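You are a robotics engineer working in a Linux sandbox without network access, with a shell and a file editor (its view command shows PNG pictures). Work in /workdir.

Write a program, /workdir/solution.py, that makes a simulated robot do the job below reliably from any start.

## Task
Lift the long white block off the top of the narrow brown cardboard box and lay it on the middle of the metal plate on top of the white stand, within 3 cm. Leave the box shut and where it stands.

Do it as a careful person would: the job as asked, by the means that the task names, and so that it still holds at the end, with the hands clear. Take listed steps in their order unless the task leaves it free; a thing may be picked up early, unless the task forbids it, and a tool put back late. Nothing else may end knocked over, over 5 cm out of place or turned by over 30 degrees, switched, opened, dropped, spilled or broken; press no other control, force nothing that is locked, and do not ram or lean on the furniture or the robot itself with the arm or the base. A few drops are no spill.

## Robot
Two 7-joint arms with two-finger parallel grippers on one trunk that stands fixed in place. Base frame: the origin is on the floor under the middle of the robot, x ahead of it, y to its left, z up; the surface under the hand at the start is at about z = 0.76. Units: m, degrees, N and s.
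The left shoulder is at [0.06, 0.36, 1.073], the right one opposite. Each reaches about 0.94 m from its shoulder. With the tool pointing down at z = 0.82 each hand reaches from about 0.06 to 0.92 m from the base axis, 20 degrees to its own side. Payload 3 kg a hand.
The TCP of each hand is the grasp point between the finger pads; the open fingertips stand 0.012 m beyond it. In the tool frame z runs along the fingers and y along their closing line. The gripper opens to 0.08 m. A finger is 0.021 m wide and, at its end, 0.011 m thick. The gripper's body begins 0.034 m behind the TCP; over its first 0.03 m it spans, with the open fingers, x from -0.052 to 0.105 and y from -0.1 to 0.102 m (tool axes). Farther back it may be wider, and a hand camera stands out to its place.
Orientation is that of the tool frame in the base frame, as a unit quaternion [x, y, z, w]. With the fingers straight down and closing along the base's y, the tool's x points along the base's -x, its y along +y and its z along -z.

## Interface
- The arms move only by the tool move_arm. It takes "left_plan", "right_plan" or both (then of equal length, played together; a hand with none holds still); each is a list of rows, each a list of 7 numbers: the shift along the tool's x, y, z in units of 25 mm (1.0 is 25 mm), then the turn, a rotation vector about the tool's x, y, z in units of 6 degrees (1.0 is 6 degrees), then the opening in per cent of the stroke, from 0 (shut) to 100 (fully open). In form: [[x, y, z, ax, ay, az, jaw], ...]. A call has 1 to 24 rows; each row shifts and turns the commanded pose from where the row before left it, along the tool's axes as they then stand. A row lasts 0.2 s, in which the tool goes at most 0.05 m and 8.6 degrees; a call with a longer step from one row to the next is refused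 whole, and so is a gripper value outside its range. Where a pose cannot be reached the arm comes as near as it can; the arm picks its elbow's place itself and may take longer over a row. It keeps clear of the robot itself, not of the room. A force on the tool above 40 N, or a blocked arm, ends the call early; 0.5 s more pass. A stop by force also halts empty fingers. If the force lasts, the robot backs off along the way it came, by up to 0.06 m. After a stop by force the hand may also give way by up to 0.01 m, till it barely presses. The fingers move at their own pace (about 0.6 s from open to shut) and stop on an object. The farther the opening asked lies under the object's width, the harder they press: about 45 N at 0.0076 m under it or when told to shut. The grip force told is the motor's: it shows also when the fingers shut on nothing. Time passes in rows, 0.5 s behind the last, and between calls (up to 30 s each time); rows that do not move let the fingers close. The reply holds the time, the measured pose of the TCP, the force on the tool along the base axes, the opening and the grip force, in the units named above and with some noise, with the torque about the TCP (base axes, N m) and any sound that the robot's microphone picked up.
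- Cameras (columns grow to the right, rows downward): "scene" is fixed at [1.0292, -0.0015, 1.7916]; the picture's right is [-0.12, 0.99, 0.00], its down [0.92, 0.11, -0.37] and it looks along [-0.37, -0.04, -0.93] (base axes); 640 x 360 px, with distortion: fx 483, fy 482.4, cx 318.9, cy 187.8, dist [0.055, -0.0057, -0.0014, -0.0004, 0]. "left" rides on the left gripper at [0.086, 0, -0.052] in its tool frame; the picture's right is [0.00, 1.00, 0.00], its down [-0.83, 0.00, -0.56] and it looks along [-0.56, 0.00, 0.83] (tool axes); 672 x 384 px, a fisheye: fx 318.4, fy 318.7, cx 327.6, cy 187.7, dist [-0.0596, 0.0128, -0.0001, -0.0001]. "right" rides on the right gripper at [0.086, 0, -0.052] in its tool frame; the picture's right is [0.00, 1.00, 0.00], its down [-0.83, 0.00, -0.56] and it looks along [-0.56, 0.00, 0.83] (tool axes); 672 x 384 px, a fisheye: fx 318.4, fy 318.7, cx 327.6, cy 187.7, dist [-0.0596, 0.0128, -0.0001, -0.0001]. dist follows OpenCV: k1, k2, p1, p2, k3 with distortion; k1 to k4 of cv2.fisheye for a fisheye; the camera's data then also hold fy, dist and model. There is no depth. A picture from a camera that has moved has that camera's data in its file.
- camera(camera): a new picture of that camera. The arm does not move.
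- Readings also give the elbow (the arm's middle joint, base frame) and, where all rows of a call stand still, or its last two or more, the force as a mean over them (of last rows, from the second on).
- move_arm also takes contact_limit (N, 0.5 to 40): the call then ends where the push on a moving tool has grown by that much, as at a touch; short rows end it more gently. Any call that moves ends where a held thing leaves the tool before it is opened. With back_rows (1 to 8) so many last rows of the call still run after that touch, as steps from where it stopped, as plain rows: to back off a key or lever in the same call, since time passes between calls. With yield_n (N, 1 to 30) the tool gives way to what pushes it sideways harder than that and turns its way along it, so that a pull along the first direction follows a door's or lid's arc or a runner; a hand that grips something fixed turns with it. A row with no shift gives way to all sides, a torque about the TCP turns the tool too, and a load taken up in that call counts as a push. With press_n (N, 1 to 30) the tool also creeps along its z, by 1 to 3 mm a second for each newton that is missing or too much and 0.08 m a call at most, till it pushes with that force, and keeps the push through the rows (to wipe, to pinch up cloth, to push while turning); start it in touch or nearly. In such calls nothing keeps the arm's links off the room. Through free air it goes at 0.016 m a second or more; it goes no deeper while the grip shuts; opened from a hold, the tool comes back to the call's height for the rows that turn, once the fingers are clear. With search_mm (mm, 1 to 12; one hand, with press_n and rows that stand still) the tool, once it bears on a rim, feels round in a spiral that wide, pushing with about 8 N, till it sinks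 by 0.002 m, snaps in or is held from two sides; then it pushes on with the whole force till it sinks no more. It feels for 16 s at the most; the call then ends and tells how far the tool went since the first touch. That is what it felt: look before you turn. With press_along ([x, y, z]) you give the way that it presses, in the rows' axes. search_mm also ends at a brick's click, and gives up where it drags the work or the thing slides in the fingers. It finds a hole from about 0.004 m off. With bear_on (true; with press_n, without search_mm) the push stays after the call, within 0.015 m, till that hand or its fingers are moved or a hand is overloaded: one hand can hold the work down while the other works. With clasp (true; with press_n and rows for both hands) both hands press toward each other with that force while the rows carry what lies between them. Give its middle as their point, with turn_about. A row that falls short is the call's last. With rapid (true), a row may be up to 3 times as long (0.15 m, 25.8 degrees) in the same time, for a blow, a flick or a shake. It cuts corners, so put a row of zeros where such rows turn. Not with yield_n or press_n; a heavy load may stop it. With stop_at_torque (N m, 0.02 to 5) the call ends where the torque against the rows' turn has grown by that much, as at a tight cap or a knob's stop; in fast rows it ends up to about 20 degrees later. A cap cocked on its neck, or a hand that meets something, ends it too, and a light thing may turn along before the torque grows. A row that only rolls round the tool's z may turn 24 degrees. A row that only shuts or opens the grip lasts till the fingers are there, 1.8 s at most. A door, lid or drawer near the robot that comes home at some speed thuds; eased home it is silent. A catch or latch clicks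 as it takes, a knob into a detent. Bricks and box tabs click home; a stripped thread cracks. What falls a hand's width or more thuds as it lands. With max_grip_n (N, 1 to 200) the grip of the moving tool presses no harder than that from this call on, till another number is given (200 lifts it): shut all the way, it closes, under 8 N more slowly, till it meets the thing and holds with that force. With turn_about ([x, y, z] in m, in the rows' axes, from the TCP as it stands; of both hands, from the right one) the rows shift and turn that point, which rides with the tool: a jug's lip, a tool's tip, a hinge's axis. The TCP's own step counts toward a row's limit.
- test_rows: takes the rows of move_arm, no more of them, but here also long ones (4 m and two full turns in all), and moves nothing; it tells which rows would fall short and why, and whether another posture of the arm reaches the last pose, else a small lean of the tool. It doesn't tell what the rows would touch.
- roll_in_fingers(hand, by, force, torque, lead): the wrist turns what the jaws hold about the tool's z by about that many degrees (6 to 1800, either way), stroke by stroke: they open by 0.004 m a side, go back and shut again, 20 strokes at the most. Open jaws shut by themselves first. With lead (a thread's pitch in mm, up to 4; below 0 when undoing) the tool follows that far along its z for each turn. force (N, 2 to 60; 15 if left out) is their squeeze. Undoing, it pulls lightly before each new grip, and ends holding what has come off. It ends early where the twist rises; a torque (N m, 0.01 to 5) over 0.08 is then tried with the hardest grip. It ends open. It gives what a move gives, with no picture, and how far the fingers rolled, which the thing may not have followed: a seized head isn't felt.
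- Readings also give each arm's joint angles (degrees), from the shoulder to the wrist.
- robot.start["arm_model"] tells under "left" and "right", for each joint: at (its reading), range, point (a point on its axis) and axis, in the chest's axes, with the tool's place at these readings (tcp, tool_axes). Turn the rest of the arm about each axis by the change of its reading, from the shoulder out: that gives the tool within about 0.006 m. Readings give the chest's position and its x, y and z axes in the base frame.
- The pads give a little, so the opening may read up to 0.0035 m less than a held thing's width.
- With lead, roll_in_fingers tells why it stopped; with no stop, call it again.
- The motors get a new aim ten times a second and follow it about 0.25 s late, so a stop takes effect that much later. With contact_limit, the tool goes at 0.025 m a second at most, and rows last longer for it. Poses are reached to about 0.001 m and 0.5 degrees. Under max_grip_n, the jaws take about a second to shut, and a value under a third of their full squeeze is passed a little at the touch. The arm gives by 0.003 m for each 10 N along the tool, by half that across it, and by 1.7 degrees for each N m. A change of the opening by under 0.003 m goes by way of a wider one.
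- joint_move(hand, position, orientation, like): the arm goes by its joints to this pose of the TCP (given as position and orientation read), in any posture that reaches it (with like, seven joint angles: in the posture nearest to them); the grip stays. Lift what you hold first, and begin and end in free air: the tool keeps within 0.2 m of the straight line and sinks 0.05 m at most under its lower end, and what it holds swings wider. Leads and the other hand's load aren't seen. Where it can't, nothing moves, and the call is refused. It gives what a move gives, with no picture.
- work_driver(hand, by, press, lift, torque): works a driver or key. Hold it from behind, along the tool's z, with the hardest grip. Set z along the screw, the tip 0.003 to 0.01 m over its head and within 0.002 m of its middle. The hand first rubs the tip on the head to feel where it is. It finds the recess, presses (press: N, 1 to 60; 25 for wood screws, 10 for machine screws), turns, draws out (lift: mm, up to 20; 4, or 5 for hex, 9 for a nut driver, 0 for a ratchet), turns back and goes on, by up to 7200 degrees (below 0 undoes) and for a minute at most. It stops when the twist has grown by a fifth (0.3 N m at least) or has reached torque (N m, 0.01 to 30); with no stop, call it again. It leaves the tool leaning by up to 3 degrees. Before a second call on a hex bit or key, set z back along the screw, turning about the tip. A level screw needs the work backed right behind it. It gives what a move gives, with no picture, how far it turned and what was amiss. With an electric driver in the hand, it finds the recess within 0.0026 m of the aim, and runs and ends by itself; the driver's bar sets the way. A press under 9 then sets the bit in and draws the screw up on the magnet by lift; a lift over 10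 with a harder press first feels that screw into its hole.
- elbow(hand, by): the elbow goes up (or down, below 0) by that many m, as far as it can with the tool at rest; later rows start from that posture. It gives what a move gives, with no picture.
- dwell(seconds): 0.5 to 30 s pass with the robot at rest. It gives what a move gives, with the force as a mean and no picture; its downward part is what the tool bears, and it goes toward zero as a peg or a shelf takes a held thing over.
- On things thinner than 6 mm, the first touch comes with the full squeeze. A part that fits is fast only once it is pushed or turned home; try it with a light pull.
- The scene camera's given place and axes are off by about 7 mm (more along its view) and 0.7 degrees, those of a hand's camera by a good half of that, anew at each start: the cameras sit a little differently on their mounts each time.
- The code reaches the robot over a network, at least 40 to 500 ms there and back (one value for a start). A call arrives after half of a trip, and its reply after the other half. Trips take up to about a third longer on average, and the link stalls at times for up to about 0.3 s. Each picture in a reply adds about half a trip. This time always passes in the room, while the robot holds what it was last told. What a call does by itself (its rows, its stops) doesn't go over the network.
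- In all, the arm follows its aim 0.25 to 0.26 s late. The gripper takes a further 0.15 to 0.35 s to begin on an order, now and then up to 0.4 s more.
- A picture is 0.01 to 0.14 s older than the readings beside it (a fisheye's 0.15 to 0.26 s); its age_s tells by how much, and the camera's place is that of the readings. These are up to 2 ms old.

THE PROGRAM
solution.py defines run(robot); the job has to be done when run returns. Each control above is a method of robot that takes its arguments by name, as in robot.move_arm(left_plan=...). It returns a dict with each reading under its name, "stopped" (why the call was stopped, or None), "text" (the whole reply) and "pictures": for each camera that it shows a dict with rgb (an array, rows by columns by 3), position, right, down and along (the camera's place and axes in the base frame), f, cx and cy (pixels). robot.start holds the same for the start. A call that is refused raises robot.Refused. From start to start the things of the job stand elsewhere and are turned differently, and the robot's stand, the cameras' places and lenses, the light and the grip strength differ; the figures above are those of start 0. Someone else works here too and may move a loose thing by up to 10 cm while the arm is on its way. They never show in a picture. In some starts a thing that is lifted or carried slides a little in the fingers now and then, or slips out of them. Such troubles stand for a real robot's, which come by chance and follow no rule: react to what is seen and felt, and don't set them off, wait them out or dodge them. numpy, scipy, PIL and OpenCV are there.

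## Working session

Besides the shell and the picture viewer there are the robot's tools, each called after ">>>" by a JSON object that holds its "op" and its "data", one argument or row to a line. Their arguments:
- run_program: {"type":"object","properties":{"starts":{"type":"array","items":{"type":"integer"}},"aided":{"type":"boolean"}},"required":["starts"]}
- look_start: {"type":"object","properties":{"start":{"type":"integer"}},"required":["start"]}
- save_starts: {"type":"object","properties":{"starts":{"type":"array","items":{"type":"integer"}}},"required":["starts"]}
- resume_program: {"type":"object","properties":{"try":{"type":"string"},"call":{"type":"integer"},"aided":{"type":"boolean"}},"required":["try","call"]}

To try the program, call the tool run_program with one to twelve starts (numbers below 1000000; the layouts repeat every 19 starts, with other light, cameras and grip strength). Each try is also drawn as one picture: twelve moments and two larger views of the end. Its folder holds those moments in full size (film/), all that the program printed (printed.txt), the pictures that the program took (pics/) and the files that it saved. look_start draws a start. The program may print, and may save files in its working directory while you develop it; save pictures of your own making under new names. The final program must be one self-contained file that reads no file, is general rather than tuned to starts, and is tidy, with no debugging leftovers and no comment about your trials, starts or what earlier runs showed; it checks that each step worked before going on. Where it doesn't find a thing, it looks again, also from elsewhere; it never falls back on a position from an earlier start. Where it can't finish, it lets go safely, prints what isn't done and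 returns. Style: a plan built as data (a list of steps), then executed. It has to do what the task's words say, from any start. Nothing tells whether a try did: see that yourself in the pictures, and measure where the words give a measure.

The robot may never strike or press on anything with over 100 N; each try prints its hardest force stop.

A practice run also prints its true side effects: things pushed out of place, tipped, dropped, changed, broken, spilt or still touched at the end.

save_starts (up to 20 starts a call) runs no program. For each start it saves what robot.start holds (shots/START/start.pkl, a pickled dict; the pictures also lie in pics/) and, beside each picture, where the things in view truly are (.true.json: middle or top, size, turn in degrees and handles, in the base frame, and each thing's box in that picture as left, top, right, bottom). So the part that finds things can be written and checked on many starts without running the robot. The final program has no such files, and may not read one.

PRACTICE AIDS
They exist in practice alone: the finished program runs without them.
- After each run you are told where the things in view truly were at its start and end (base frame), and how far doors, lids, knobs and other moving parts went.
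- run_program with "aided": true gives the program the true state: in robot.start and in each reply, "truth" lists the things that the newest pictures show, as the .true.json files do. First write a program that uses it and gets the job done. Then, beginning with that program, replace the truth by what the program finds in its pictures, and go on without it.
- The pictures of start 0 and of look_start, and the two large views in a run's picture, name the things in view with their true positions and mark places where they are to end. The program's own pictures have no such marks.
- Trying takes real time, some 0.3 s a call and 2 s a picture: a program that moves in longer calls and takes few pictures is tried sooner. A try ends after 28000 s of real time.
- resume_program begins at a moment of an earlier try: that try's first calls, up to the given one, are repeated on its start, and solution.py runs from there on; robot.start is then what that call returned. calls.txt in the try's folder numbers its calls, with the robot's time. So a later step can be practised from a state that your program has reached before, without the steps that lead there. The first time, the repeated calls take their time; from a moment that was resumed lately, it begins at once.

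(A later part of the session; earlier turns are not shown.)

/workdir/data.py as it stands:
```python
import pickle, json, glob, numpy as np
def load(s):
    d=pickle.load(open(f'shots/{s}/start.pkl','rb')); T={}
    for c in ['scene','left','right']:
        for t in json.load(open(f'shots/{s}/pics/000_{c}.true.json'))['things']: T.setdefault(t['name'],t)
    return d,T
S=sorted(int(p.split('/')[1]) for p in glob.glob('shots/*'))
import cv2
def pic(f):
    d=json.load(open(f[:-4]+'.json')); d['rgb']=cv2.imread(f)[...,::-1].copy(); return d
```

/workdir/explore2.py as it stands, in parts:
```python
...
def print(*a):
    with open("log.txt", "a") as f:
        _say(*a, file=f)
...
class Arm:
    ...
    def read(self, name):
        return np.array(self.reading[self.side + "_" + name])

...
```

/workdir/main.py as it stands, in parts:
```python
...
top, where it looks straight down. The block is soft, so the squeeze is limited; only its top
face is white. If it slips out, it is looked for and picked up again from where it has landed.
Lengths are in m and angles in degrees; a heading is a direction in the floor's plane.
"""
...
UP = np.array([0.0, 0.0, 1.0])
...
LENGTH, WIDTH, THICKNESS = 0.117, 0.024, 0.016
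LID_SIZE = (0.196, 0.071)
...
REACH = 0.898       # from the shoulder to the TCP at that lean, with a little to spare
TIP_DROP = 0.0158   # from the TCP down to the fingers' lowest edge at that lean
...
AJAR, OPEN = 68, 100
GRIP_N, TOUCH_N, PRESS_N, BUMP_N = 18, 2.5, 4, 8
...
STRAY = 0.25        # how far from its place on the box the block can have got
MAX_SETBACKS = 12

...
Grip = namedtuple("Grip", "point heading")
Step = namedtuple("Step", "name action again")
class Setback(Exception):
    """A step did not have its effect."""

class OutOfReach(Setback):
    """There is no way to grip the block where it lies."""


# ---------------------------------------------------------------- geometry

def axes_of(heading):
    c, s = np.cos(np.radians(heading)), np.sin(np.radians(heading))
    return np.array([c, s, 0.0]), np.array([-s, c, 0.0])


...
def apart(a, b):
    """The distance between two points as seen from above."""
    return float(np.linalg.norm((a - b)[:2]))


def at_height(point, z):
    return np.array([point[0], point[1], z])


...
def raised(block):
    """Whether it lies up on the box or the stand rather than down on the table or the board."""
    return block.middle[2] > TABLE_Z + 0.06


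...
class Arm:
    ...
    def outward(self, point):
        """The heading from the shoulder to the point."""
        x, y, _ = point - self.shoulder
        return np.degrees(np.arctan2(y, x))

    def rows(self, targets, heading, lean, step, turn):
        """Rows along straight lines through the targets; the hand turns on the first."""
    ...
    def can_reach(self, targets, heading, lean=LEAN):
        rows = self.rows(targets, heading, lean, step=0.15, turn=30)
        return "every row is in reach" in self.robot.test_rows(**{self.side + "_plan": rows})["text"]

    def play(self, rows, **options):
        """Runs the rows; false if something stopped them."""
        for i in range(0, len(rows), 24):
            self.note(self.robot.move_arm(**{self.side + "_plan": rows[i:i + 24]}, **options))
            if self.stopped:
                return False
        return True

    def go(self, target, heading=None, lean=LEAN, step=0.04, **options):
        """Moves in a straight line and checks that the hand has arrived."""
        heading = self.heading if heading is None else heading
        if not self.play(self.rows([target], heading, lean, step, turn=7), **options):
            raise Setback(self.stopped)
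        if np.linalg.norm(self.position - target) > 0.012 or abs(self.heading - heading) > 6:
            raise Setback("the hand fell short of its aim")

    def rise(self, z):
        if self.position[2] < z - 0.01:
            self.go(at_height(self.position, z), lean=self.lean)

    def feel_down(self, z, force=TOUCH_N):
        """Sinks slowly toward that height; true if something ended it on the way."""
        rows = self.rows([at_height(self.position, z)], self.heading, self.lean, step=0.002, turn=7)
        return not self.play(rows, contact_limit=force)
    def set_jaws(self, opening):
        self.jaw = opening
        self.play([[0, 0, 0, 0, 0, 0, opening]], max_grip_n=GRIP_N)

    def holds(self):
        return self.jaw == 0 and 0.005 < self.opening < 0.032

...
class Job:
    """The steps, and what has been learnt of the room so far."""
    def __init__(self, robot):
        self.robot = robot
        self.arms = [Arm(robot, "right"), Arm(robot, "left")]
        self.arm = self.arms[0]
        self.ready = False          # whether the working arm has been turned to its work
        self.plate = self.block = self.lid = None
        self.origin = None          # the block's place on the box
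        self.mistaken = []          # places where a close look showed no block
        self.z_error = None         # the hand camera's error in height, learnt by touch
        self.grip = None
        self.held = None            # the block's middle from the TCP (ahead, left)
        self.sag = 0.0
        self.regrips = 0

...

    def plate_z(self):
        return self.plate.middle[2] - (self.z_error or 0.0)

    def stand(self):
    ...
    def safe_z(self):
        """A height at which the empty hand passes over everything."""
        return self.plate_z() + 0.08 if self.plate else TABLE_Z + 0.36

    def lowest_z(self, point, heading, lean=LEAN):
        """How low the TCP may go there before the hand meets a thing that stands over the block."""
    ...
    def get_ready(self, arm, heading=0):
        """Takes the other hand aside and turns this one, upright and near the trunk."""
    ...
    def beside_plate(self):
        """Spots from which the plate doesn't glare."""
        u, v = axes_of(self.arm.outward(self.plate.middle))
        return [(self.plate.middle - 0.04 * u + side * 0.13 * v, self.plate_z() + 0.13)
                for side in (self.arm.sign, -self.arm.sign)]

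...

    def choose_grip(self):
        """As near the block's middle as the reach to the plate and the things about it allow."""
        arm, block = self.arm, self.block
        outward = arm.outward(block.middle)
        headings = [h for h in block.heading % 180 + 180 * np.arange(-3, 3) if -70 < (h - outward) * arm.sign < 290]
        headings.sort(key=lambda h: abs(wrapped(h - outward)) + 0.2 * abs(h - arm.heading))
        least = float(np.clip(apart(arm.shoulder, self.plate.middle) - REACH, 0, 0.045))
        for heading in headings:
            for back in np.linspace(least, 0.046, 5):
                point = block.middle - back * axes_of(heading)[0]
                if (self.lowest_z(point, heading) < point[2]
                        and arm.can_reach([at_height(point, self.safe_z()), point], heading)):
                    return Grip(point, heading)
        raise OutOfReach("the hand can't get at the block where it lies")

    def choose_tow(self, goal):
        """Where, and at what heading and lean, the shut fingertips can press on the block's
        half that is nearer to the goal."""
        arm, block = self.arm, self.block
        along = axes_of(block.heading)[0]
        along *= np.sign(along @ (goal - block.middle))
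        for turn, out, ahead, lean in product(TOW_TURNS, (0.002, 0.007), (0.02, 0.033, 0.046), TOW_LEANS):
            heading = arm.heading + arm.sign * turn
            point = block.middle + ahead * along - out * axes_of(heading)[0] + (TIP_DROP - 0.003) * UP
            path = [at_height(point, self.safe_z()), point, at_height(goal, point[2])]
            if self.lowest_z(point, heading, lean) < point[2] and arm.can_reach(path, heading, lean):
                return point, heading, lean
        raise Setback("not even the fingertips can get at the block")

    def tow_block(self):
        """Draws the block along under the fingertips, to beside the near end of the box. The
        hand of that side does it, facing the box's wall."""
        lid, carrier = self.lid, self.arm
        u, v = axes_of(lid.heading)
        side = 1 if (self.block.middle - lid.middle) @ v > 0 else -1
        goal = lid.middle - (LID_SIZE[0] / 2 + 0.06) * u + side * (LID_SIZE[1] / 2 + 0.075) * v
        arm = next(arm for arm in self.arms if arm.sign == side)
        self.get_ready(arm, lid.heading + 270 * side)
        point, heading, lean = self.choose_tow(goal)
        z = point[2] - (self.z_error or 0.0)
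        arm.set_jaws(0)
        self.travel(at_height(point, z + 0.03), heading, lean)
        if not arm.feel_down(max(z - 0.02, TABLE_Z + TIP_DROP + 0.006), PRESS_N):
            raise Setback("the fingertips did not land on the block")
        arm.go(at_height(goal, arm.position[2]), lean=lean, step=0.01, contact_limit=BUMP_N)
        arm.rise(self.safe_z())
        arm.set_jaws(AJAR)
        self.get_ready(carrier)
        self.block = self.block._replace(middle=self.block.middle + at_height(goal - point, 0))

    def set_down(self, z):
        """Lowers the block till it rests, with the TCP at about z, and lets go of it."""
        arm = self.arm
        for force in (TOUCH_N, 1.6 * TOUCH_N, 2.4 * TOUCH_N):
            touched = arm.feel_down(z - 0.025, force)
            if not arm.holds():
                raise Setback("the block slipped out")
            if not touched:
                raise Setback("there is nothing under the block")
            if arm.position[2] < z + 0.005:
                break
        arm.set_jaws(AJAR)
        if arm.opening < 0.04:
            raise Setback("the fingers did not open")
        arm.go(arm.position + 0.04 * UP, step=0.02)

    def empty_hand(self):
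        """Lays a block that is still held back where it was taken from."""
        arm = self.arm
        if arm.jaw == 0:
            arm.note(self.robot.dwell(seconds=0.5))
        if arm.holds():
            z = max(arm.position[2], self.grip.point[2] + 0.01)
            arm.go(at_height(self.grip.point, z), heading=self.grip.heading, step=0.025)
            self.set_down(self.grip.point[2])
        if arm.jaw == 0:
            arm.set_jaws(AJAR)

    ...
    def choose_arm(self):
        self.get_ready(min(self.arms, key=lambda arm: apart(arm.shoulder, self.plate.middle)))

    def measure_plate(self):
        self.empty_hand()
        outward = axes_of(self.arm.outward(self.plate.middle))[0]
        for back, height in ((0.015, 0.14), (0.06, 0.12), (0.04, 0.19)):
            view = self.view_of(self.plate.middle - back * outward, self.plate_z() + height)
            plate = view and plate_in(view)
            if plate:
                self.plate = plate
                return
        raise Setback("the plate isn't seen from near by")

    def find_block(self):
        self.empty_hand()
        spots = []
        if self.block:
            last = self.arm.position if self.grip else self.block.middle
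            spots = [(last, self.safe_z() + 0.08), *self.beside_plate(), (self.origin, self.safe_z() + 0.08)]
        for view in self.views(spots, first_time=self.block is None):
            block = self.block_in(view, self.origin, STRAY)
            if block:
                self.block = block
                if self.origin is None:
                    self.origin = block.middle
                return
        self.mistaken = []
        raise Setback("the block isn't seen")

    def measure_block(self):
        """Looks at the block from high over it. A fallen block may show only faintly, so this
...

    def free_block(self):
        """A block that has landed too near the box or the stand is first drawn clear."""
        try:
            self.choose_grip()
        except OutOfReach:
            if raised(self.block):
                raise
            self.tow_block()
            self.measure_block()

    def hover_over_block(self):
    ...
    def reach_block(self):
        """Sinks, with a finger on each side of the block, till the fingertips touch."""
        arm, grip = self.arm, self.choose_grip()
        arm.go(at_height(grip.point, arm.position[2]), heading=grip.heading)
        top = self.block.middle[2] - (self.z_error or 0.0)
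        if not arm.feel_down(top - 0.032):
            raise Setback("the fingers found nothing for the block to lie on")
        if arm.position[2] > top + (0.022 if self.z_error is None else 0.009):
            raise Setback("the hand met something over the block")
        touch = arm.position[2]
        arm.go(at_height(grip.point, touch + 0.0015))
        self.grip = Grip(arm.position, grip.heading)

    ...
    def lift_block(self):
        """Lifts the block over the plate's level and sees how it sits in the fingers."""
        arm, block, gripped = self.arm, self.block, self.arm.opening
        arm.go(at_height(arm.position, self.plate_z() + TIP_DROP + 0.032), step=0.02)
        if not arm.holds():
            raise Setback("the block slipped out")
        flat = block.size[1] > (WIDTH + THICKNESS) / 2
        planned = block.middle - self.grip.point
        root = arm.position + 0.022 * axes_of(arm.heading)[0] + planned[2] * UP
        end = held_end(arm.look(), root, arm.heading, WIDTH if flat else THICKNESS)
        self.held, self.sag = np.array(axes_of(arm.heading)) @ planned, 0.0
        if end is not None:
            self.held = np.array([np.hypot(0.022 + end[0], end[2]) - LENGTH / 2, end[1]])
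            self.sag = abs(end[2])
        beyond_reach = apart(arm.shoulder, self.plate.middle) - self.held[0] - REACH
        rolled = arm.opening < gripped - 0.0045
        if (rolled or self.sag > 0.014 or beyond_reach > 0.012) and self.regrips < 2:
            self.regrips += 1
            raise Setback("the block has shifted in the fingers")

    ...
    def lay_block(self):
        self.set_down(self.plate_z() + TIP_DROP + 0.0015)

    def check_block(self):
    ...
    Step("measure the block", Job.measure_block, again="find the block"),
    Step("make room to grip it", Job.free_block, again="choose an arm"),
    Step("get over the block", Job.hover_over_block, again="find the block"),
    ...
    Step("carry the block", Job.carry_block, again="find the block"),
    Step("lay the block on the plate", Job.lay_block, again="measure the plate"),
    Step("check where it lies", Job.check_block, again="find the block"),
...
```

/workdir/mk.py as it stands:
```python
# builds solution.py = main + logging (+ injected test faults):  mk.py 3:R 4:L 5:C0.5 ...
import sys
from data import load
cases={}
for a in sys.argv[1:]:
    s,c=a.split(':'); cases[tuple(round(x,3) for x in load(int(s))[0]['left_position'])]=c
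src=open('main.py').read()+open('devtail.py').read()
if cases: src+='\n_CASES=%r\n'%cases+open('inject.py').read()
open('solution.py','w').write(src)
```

View /workdir/start0/pics/000_scene.png

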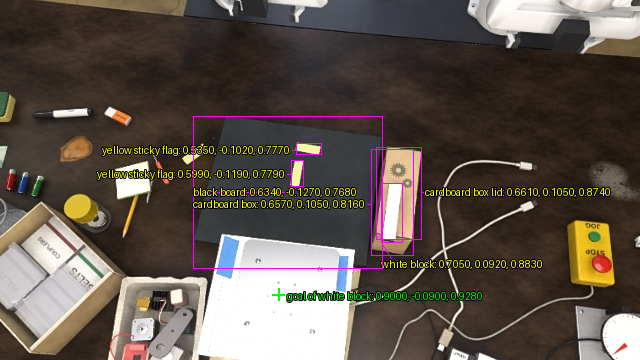

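```bash
cd /workdir; ls runs/032_start3005 runs/033_start3005 runs/034_start3005; cat runs/032_start3005/printed.txt; cat runs/032_start3005/calls.txt | cut -c1-170 | head -150
```

```text
runs/032_start3005:
calls.txt
film.png
printed.txt
solution.py

runs/033_start3005:
calls.txt
film
film.png
pics
printed.txt
solution.py

runs/034_start3005:
calls.txt
film
film.png
pics
printed.txt
solution.py
Could not lift the block: stopped in row 5 (right hand): the held thing left the tool; the commanded pose is now the measured one.
Could not lift the block: stopped in row 5 (right hand): the held thing left the tool; the commanded pose is now the measured one.
Could not make room to grip it: the block isn't where it seemed to be.
Could not make room to grip it: the block isn't where it seemed to be.
Could not make room to grip it: the block isn't where it seemed to be.
Could not make room to grip it: the fingertips did not land on the block.
Could not get over the block: the hand fell short of its aim.
Could not find the block: the hand fell short of its aim.
Could not reach the block: the hand can't get at the block where it lies.
Could not find the block: the hand fell short of its aim.
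Could not find the block: the hand fell short of its aim.
Could not find the block: the hand fell short of its aim.
Could not get over the block: the hand fell short of its aim.
Not done: get over the block, reach the block, grip the block, lift the block, carry the block, lay the block on the plate, check where it lies, withdraw.
1 3.6 s move_arm
2 9.3 s move_arm
3 10.5 s move_arm
4 10.9 s test_rows
5 13.7 s move_arm
6 14.0 s camera
7 14.7 s test_rows
8 17.2 s move_arm
9 17.6 s camera
10 18.1 s test_rows
11 18.5 s test_rows
12 20.6 s move_arm
13 23.8 s move_arm
14 24.2 s camera
15 24.7 s test_rows
16 25.8 s move_arm
17 31.4 s move_arm
18 34.0 s move_arm
19 35.0 s move_arm
20 37.1 s move_arm
21 39.7 s move_arm
22 41.1 s dwell
23 42.9 s move_arm
24 43.2 s camera
25 43.8 s test_rows
26 44.9 s move_arm
27 47.0 s move_arm
28 47.4 s camera
29 47.9 s test_rows
30 49.4 s move_arm
31 49.9 s camera
32 50.4 s test_rows
33 50.8 s test_rows
34 54.3 s move_arm
35 57.4 s move_arm
36 57.7 s camera
37 58.3 s test_rows
38 59.5 s move_arm
39 65.1 s move_arm
40 67.7 s move_arm
41 68.7 s move_arm
42 70.9 s move_arm
43 73.5 s move_arm
44 74.8 s dwell
45 76.3 s move_arm
46 76.6 s camera
47 77.2 s test_rows
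48 78.3 s move_arm
49 81.9 s move_arm
50 82.2 s camera
51 88.8 s test_rows
52 90.5 s move_arm
53 90.8 s camera
54 98.1 s test_rows
55 99.7 s move_arm
56 100.0 s camera
57 101.5 s test_rows
58 102.0 s test_rows
59 102.3 s test_rows
60 102.8 s test_rows
61 103.1 s test_rows
62 105.5 s move_arm
63 108.5 s move_arm
64 112.7 s move_arm
65 113.1 s test_rows
66 116.4 s move_arm
67 119.0 s move_arm
68 126.6 s move_arm
69 132.4 s move_arm
70 137.3 s move_arm
71 139.3 s move_arm
72 140.9 s move_arm
73 143.5 s move_arm
74 149.1 s move_arm
75 153.0 s move_arm
76 156.0 s move_arm
77 156.3 s test_rows
78 160.3 s move_arm
79 160.7 s camera
80 166.6 s test_rows
81 168.8 s move_arm
82 169.1 s camera
83 177.9 s move_arm
84 180.1 s move_arm
85 180.5 s test_rows
86 183.2 s move_arm
87 183.5 s camera
88 184.1 s camera
89 184.7 s test_rows
90 185.9 s move_arm
91 186.2 s camera
92 194.8 s camera
93 195.4 s test_rows
94 197.2 s move_arm
95 197.6 s camera
96 206.6 s camera
97 207.2 s test_rows
98 210.2 s move_arm
99 210.5 s camera
100 219.9 s camera
101 220.5 s test_rows
102 222.5 s move_arm
103 222.9 s camera
104 229.0 s test_rows
105 230.6 s move_arm
106 231.0 s camera
107 236.9 s test_rows
108 238.6 s move_arm
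109 239.0 s camera
110 240.3 s test_rows
111 240.7 s test_rows
112 241.1 s test_rows
113 241.4 s test_rows
114 241.8 s test_rows
115 245.0 s move_arm
116 247.2 s move_arm
117 252.9 s move_arm
118 256.7 s move_arm
119 257.1 s test_rows
120 259.8 s move_arm
121 262.3 s move_arm
122 270.0 s move_arm
123 275.8 s move_arm
124 279.9 s move_arm
125 282.0 s move_arm
126 283.6 s move_arm
127 286.2 s move_arm
128 291.9 s move_arm
129 295.7 s move_arm
130 298.8 s move_arm
131 299.2 s test_rows
132 302.6 s move_arm
133 303.1 s camera
134 307.8 s test_rows
135 309.2 s move_arm
136 309.6 s camera
137 316.4 s move_arm
138 318.9 s move_arm
139 319.2 s test_rows
140 322.0 s move_arm
141 322.4 s camera
142 323.0 s camera
143 323.5 s test_rows
144 324.9 s move_arm
145 325.2 s camera
146 331.7 s camera
147 332.2 s test_rows
148 333.9 s move_arm
149 334.3 s camera
150 340.8 s camera
```

```bash
cd /workdir; python3 - <<'E'
from data import load
import numpy as np
for s in range(19):
    d,T=load(s)
    g=lambda n,k: T[n].get(k) if n in T else None
    print(s, 'block',g('white block','centre'),'box',g('cardboard box','centre'),g('cardboard box','yaw'),'plate',g('mounting plate','top'),g('mounting plate','yaw'))
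E
```

```text
0 block [0.705, 0.092, 0.883] box [0.657, 0.105, 0.816] -93.0 plate [0.9, -0.09, 0.928] -90.0
1 block [0.615, 0.084, 0.883] box [0.657, 0.105, 0.816] -93.0 plate [0.9, -0.09, 0.928] -90.0
2 block [0.618, 0.079, 0.883] box [0.657, 0.055, 0.816] -93.0 plate [0.9, -0.14, 0.928] -90.0
3 block [0.711, 0.048, 0.883] box None None plate [0.95, -0.14, 0.928] -90.0
4 block [0.627, -0.016, 0.883] box [0.657, 0.005, 0.816] -93.0 plate [0.9, -0.19, 0.928] -90.0
5 block [0.674, 0.002, 0.883] box [0.657, 0.005, 0.816] -93.0 plate [0.9, -0.19, 0.928] -90.0
6 block [0.657, 0.023, 0.883] box [0.657, 0.005, 0.816] -93.0 plate [0.9, -0.19, 0.928] -90.0
7 block [0.706, 0.034, 0.883] box [0.657, 0.055, 0.816] -93.0 plate [0.9, -0.14, 0.928] -90.0
8 block [0.676, 0.085, 0.883] box [0.657, 0.105, 0.816] -93.0 plate [0.9, -0.09, 0.928] -90.0
9 block [0.679, 0.002, 0.883] box None None plate [0.9, -0.19, 0.928] -90.0
10 block [0.671, -0.014, 0.883] box [0.657, 0.005, 0.816] -93.0 plate [0.9, -0.19, 0.928] -90.0
11 block [0.634, 0.188, 0.883] box [0.657, 0.205, 0.816] -93.0 plate [0.9, 0.01, 0.928] -90.0
12 block [0.612, 0.011, 0.883] box [0.657, 0.005, 0.816] -93.0 plate [0.9, -0.19, 0.928] -90.0
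13 block [0.649, 0.174, 0.883] box [0.657, 0.155, 0.816] -93.0 plate [0.9, -0.04, 0.928] -90.0
14 block [0.662, 0.08, 0.883] box None None plate [0.95, -0.14, 0.928] -90.0
15 block [0.717, 0.059, 0.883] box [0.707, 0.055, 0.816] -93.0 plate [0.95, -0.14, 0.928] -90.0
16 block [0.712, 0.093, 0.883] box [0.657, 0.105, 0.816] -93.0 plate [0.9, -0.09, 0.928] -90.0
17 block [0.683, -0.003, 0.883] box [0.657, 0.005, 0.816] -93.0 plate [0.9, -0.19, 0.928] -90.0
18 block [0.692, 0.066, 0.883] box [0.657, 0.055, 0.816] -93.0 plate [0.9, -0.14, 0.928] -90.0
```

```bash
cd /workdir; cat runs/033_start3005/printed.txt; ls runs/033_start3005/pics runs/033_start3005/film; sed -n 150,260p runs/032_start3005/calls.txt | tr '\n' ';'
```

```text
8 force 6.4 22.9 22.8 22.8 22.8 22.8
12 force 10.8 21.5 21.3 21.3 21.3 21.3
18 force 20.6 19.4 3.5 0.4 0.4 0.4
26 force 21.8 14.5 13.6 13.3 13.4 13.4
40 force 20.6 14.4 14.3 14.3 14.3 14.3
18 force 15.7 18.2 17.4 17.2 17.2 17.2
runs/033_start3005/film:
00_0s.png
01_20s.png
02_38s.png
03_57s.png
04_75s.png
05_94s.png
06_118s.png
07_139s.png
08_170s.png
09_196s.png
10_230s.png
11_273s.png

runs/033_start3005/pics:
000_left.json
000_left.png
000_right.json
000_right.png
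000_scene.json
000_scene.png
007_right.json
007_right.png
011_right.json
011_right.png
016_right.json
016_right.png
039_scene.json
039_scene.png
043_right.json
043_right.png
048_right.json
048_right.png
070_scene.json
070_scene.png
074_right.json
074_right.png
079_right.json
079_right.png
096_scene.json
096_scene.png
100_right.json
100_right.png
103_right.json
103_right.png
108_right.json
108_right.png
128_scene.json
128_scene.png
132_right.json
132_right.png
137_right.json
137_right.png
156_scene.json
156_scene.png
160_right.json
160_right.png
164_right.json
164_right.png
150 340.8 s camera;151 341.3 s test_rows;152 343.7 s move_arm;153 344.0 s camera;154 350.3 s camera;155 350.9 s test_rows;156 352.9 s move_arm;157 353.3 s camera;158 357.5 s test_rows;159 359.4 s move_arm;160 359.7 s camera;161 364.3 s test_rows;162 367.0 s move_arm;163 367.3 s camera;164 368.4 s test_rows;165 368.8 s test_rows;166 369.2 s test_rows;167 369.5 s test_rows;168 369.8 s test_rows;169 372.4 s move_arm;170 375.4 s move_arm;171 381.2 s move_arm;172 385.0 s move_arm;173 385.4 s test_rows;174 388.0 s move_arm;175 390.5 s move_arm;176 398.4 s move_arm;177 404.3 s move_arm;178 408.2 s move_arm;179 410.3 s move_arm;180 412.0 s move_arm;181 414.6 s move_arm;182 420.3 s move_arm;183 424.1 s move_arm;184 427.2 s move_arm;185 427.6 s test_rows;186 431.6 s move_arm;187 431.9 s camera;188 436.5 s test_rows;189 438.0 s move_arm;190 438.3 s camera;191 445.9 s move_arm;192 448.2 s move_arm;193 448.5 s test_rows;194 451.9 s move_arm;195 452.2 s camera;196 452.8 s camera;197 453.4 s test_rows;198 454.8 s move_arm;199 455.1 s camera;200 461.4 s camera;201 462.0 s test_rows;202 463.6 s move_arm;203 463.9 s camera;204 470.0 s camera;205 470.6 s test_rows;206 472.9 s move_arm;207 473.4 s camera;208 480.0 s camera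;209 480.6 s test_rows;210 482.6 s move_arm;211 483.1 s camera;212 487.1 s test_rows;213 488.8 s move_arm;214 489.1 s camera;215 493.9 s test_rows;216 495.7 s move_arm;217 496.0 s camera;218 497.2 s test_rows;219 497.5 s test_rows;220 497.9 s test_rows;221 498.2 s test_rows;222 498.6 s test_rows;223 501.3 s move_arm;224 503.5 s move_arm;225 509.3 s move_arm;226 513.2 s move_arm;227 513.5 s test_rows;228 516.2 s move_arm;229 518.6 s move_arm;230 526.4 s move_arm;231 532.1 s move_arm;232 533.2 s move_arm;233 535.3 s move_arm;234 537.8 s move_arm;235 543.4 s move_arm;236 547.3 s move_arm;237 549.5 s move_arm;238 549.9 s test_rows;239 552.7 s move_arm;240 553.0 s camera;241 553.6 s camera;242 554.1 s test_rows;243 555.6 s move_arm;244 556.0 s camera;245 562.1 s camera;246 562.7 s test_rows;247 564.4 s move_arm;248 564.7 s camera;249 571.0 s camera;250 571.5 s test_rows;251 573.8 s move_arm;252 574.1 s camera;253 580.4 s camera;254 580.9 s test_rows;255 582.9 s move_arm;256 583.3 s camera;257 587.3 s test_rows;258 589.1 s move_arm;259 589.4 s camera;260 593.9 s test_rows;
```

View /workdir/runs/032_start3005/film.png

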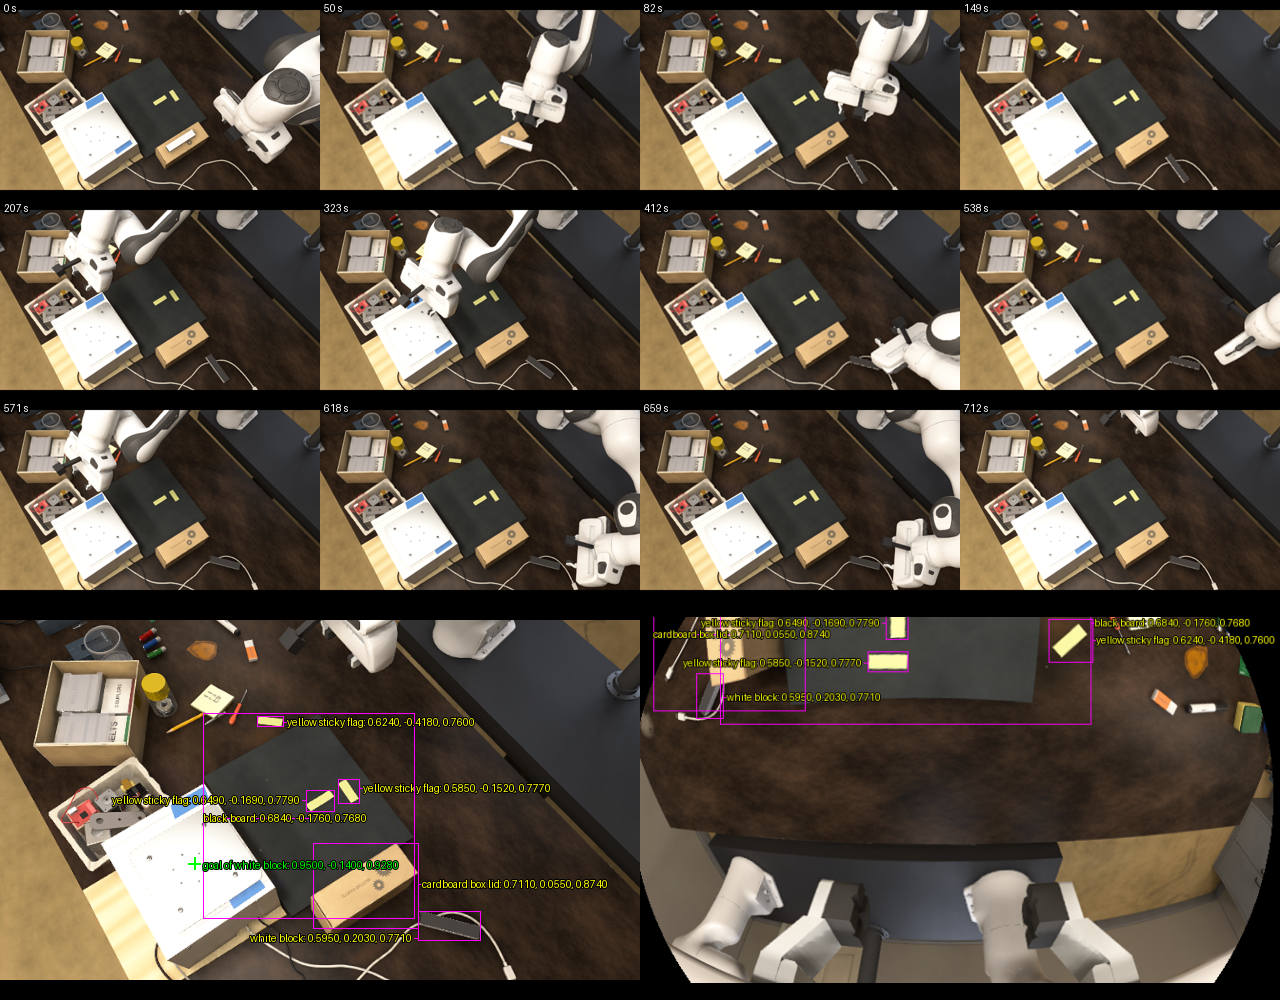

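```bash
cd /workdir; python3 - <<'E'
s=open('main.py').read()
def rep(a,b,n=1):
    global s
    assert s.count(a)==n,(s.count(a),a)
    s=s.replace(a,b)

rep('''face is white. If it slips out, it is looked for and picked up again from where it has landed.
''','''face is white. If it slips out, it is looked for and picked up again from where it has landed;
the arm that doesn't serve the plate puts it back on the box for the one that does.
''')

rep('''class OutOfReach(Setback):
    """There is no way to grip the block where it lies."""


''','')

rep('''    def rise(self, z):
        if self.position[2] < z - 0.01:
            self.go(at_height(self.position, z), lean=self.lean)
''','''    def rise(self, z):
        """Goes straight up, as far as the joints allow, and checks only the height."""
        if self.position[2] < z - 0.01:
            self.play(self.rows([at_height(self.position, z)], self.heading, self.lean, step=0.04, turn=7))
        if self.position[2] < z - 0.03:
            raise Setback(self.stopped or "the hand did not get high enough")
''')

rep('''        self.arm = self.arms[0]
        self.ready = False          # whether the working arm has been turned to its work
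''','''        self.arm = self.arms[0]     # the working arm
        self.carrier = self.arm     # the arm that serves the plate
        self.ready = False          # whether the working arm has been turned to its work
''')
rep('''# the hand camera's error in height, learnt by touch''','''# the error in height of the carrier's camera, learnt by touch''')

rep('''    def plate_z(self):
        return self.plate.middle[2] - (self.z_error or 0.0)
''','''    def true_z(self, point):
        return point[2] - (self.z_error or 0.0)

    def plate_z(self):
        return self.true_z(self.plate.middle)

    def goal(self):
        """What the working arm is to lay the block on."""
        return self.plate if self.arm is self.carrier else self.lid

    def overreach(self):
        """How far the goal's middle lies beyond the working arm's reach."""
        return apart(self.arm.shoulder, self.goal().middle) - REACH
''')

rep('''    def choose_grip(self):
        """As near the block's middle as the reach to the plate and the things about it allow."""
''','''    def possible_grip(self):
        """As near the block's middle as the reach to the goal and the things about it allow."""
''')
rep('''        least = float(np.clip(apart(arm.shoulder, self.plate.middle) - REACH, 0, 0.045))
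        for heading in headings:
            for back in np.linspace(least, 0.046, 5):
                point = block.middle - back * axes_of(heading)[0]
                if (self.lowest_z(point, heading) < point[2]
                        and arm.can_reach([at_height(point, self.safe_z()), point], heading)):
                    return Grip(point, heading)
        raise OutOfReach("the hand can't get at the block where it lies")
''','''        for heading, back in product(headings, np.linspace(np.clip(self.overreach(), 0, 0.045), 0.046, 5)):
            point = block.middle - back * axes_of(heading)[0]
            if (self.lowest_z(point, heading) < point[2]
                    and arm.can_reach([at_height(point, self.safe_z()), point], heading)):
                return Grip(point, heading)
        return None

    def choose_grip(self):
        grip = self.possible_grip()
        if not grip:
            raise Setback("the hand can't get at the block where it lies")
        return grip
''')

rep('''        """Draws the block along under the fingertips, to beside the near end of the box. The
        hand of that side does it, facing the box's wall."""
        lid, carrier = self.lid, self.arm
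        u, v = axes_of(lid.heading)
        side = 1 if (self.block.middle - lid.middle) @ v > 0 else -1
        goal = lid.middle - (LID_SIZE[0] / 2 + 0.06) * u + side * (LID_SIZE[1] / 2 + 0.075) * v
        arm = next(arm for arm in self.arms if arm.sign == side)
        self.get_ready(arm, lid.heading + 270 * side)
        point, heading, lean = self.choose_tow(goal)
        z = point[2] - (self.z_error or 0.0)
''','''        """Draws the block along under the fingertips, to beside the near end of the box. The
        hand faces the box's wall."""
        arm, lid = self.arm, self.lid
        u, v = axes_of(lid.heading)
        clear = lid.middle - (LID_SIZE[0] / 2 + 0.06) * u + arm.sign * (LID_SIZE[1] / 2 + 0.075) * v
        self.get_ready(arm, lid.heading + 270 * arm.sign)
        point, heading, lean = self.choose_tow(clear)
        z = self.true_z(point)
''')
rep('''        arm.go(at_height(goal, arm.position[2]), lean=lean, step=0.01, contact_limit=BUMP_N)
        arm.rise(self.safe_z())
        arm.set_jaws(AJAR)
        self.get_ready(carrier)
        self.block = self.block._replace(middle=self.block.middle + at_height(goal - point, 0))
''','''        arm.go(at_height(clear, arm.position[2]), lean=lean, step=0.01, contact_limit=BUMP_N)
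        arm.rise(self.safe_z())
        self.let_go()
        self.get_ready(arm)

    def let_go(self):
        """Opens the fingers. The next search for the block begins under them."""
        self.block = self.block._replace(middle=self.arm.position)
        self.arm.set_jaws(AJAR)
        if self.arm.opening < 0.04:
            raise Setback("the fingers did not open")
''')
rep('''    def choose_tow(self, goal):
        """Where, and at what heading and lean, the shut fingertips can press on the block's
        half that is nearer to the goal."""
''','''    def choose_tow(self, clear):
        """Where, and at what heading and lean, the shut fingertips can press on the block's
        half that is nearer to the clear place."""
''')
rep("along *= np.sign(along @ (goal - block.middle))","along *= np.sign(along @ (clear - block.middle))")
rep("path = [at_height(point, self.safe_z()), point, at_height(goal, point[2])]","path = [at_height(point, self.safe_z()), point, at_height(clear, point[2])]")

rep('''        arm.set_jaws(AJAR)
        if arm.opening < 0.04:
            raise Setback("the fingers did not open")
        arm.go(arm.position + 0.04 * UP, step=0.02)
''','''        self.let_go()
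        arm.go(arm.position + 0.04 * UP, step=0.02)
''')
rep('''        if arm.jaw == 0:
            arm.set_jaws(AJAR)

    # The steps.''','''        if arm.jaw == 0:
            self.let_go()

    # The steps.''')

rep('''        self.get_ready(min(self.arms, key=lambda arm: apart(arm.shoulder, self.plate.middle)))

    def measure_plate(self):
        self.empty_hand()
''','''        self.empty_hand()
        self.carrier = min(self.arms, key=lambda arm: apart(arm.shoulder, self.plate.middle))
        self.get_ready(self.carrier)

    def measure_plate(self):
''')
rep('''            last = self.arm.position if self.grip else self.block.middle
            spots = [(last, self.safe_z() + 0.08), *self.beside_plate(), (self.origin, self.safe_z() + 0.08)]
''','''            z = self.safe_z() + 0.08
            spots = [(self.block.middle, z), *self.beside_plate(), (self.origin, z)]
''')

rep('''    def free_block(self):
        """A block that has landed too near the box or the stand is first drawn clear."""
        try:
            self.choose_grip()
        except OutOfReach:
            if raised(self.block):
                raise
            self.tow_block()
            self.measure_block()
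''','''    def choose_hand(self):
        """A block that has fallen beside the box is for the hand of that side."""
        arm = self.carrier
        if not raised(self.block):
            left = (self.block.middle - self.lid.middle) @ axes_of(self.lid.heading)[1]
            arm = max(self.arms, key=lambda arm: arm.sign * left)
        if arm is not self.arm:
            self.get_ready(arm)
            self.measure_block()

    def free_block(self):
        """A block that has landed too near the box or the stand is first drawn clear."""
        if not raised(self.block) and not self.possible_grip():
            self.tow_block()
            self.find_block()
            self.measure_block()
''')

rep('''        top = self.block.middle[2] - (self.z_error or 0.0)
''','''        top = self.true_z(self.block.middle)
        height_known = arm is self.carrier and self.z_error is not None
''')
rep("top + (0.022 if self.z_error is None else 0.009)","top + (0.009 if height_known else 0.022)")
rep('''        if not arm.holds():
            arm.set_jaws(AJAR)
            raise Setback("the fingers shut on no block")
''','''        if not arm.holds() or arm.opening < THICKNESS / 2:
            self.let_go()
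            raise Setback("the fingers shut on no block")
''')
rep('''        beyond_reach = apart(arm.shoulder, self.plate.middle) - self.held[0] - REACH
        rolled = arm.opening < gripped - 0.0045
        if (rolled or self.sag > 0.014 or beyond_reach > 0.012) and self.regrips < 2:
''','''        rolled = arm.opening < gripped - 0.0045
        if (rolled or self.sag > 0.014 or self.overreach() - self.held[0] > 0.012) and self.regrips < 2:
''')
rep('''        arm = self.arm
        heading = arm.outward(self.plate.middle)
        u, v = axes_of(heading)
        back = max(self.held[0], apart(arm.shoulder, self.plate.middle) - REACH - 0.004)
        aim = self.plate.middle - back * u - self.held[1] * v
''','''        arm, middle = self.arm, self.goal().middle
        heading = arm.outward(middle)
        u, v = axes_of(heading)
        aim = middle - max(self.held[0], self.overreach() - 0.004) * u - self.held[1] * v
''')
rep('''        self.set_down(self.plate_z() + TIP_DROP + 0.0015)
''','''        self.set_down(self.true_z(self.goal().middle) + TIP_DROP + 0.0015)
        if self.arm is not self.carrier:
            raise Setback("this arm has only brought it back to the box")
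''')
rep('''    Step("make room to grip it", Job.free_block''','''    Step("choose a hand for it", Job.choose_hand, again="find the block"),
    Step("make room to grip it", Job.free_block''')
rep('''Job.lay_block, again="measure the plate"''','''Job.lay_block, again="choose an arm"''')
open('main.py','w').write(s)
E
python3 -c "import main"; diff final_v4.py main.py | wc -l; grep -n "z_error" main.py; awk 'length>120' main.py
```

```text
212
408:        self.z_error = None         # the error in height of the carrier's camera, learnt by touch
417:        return point[2] - (self.z_error or 0.0)
534:        table = at_height(view.place, TABLE_Z + (self.z_error or 0.0))
736:        height_known = arm is self.carrier and self.z_error is not None
751:        if self.z_error is None:
752:            self.z_error = self.block.middle[2] - (self.grip.point[2] - 0.0015 - TIP_DROP + THICKNESS)
```

```bash
cd /workdir; sed -i 's/^MAX_SETBACKS = 12/MAX_SETBACKS = 16/' main.py; python3 mk.py 3:L3 7:L3 6:L6 15:L25 11:L5 13:L12
```

```text
(no output)
```

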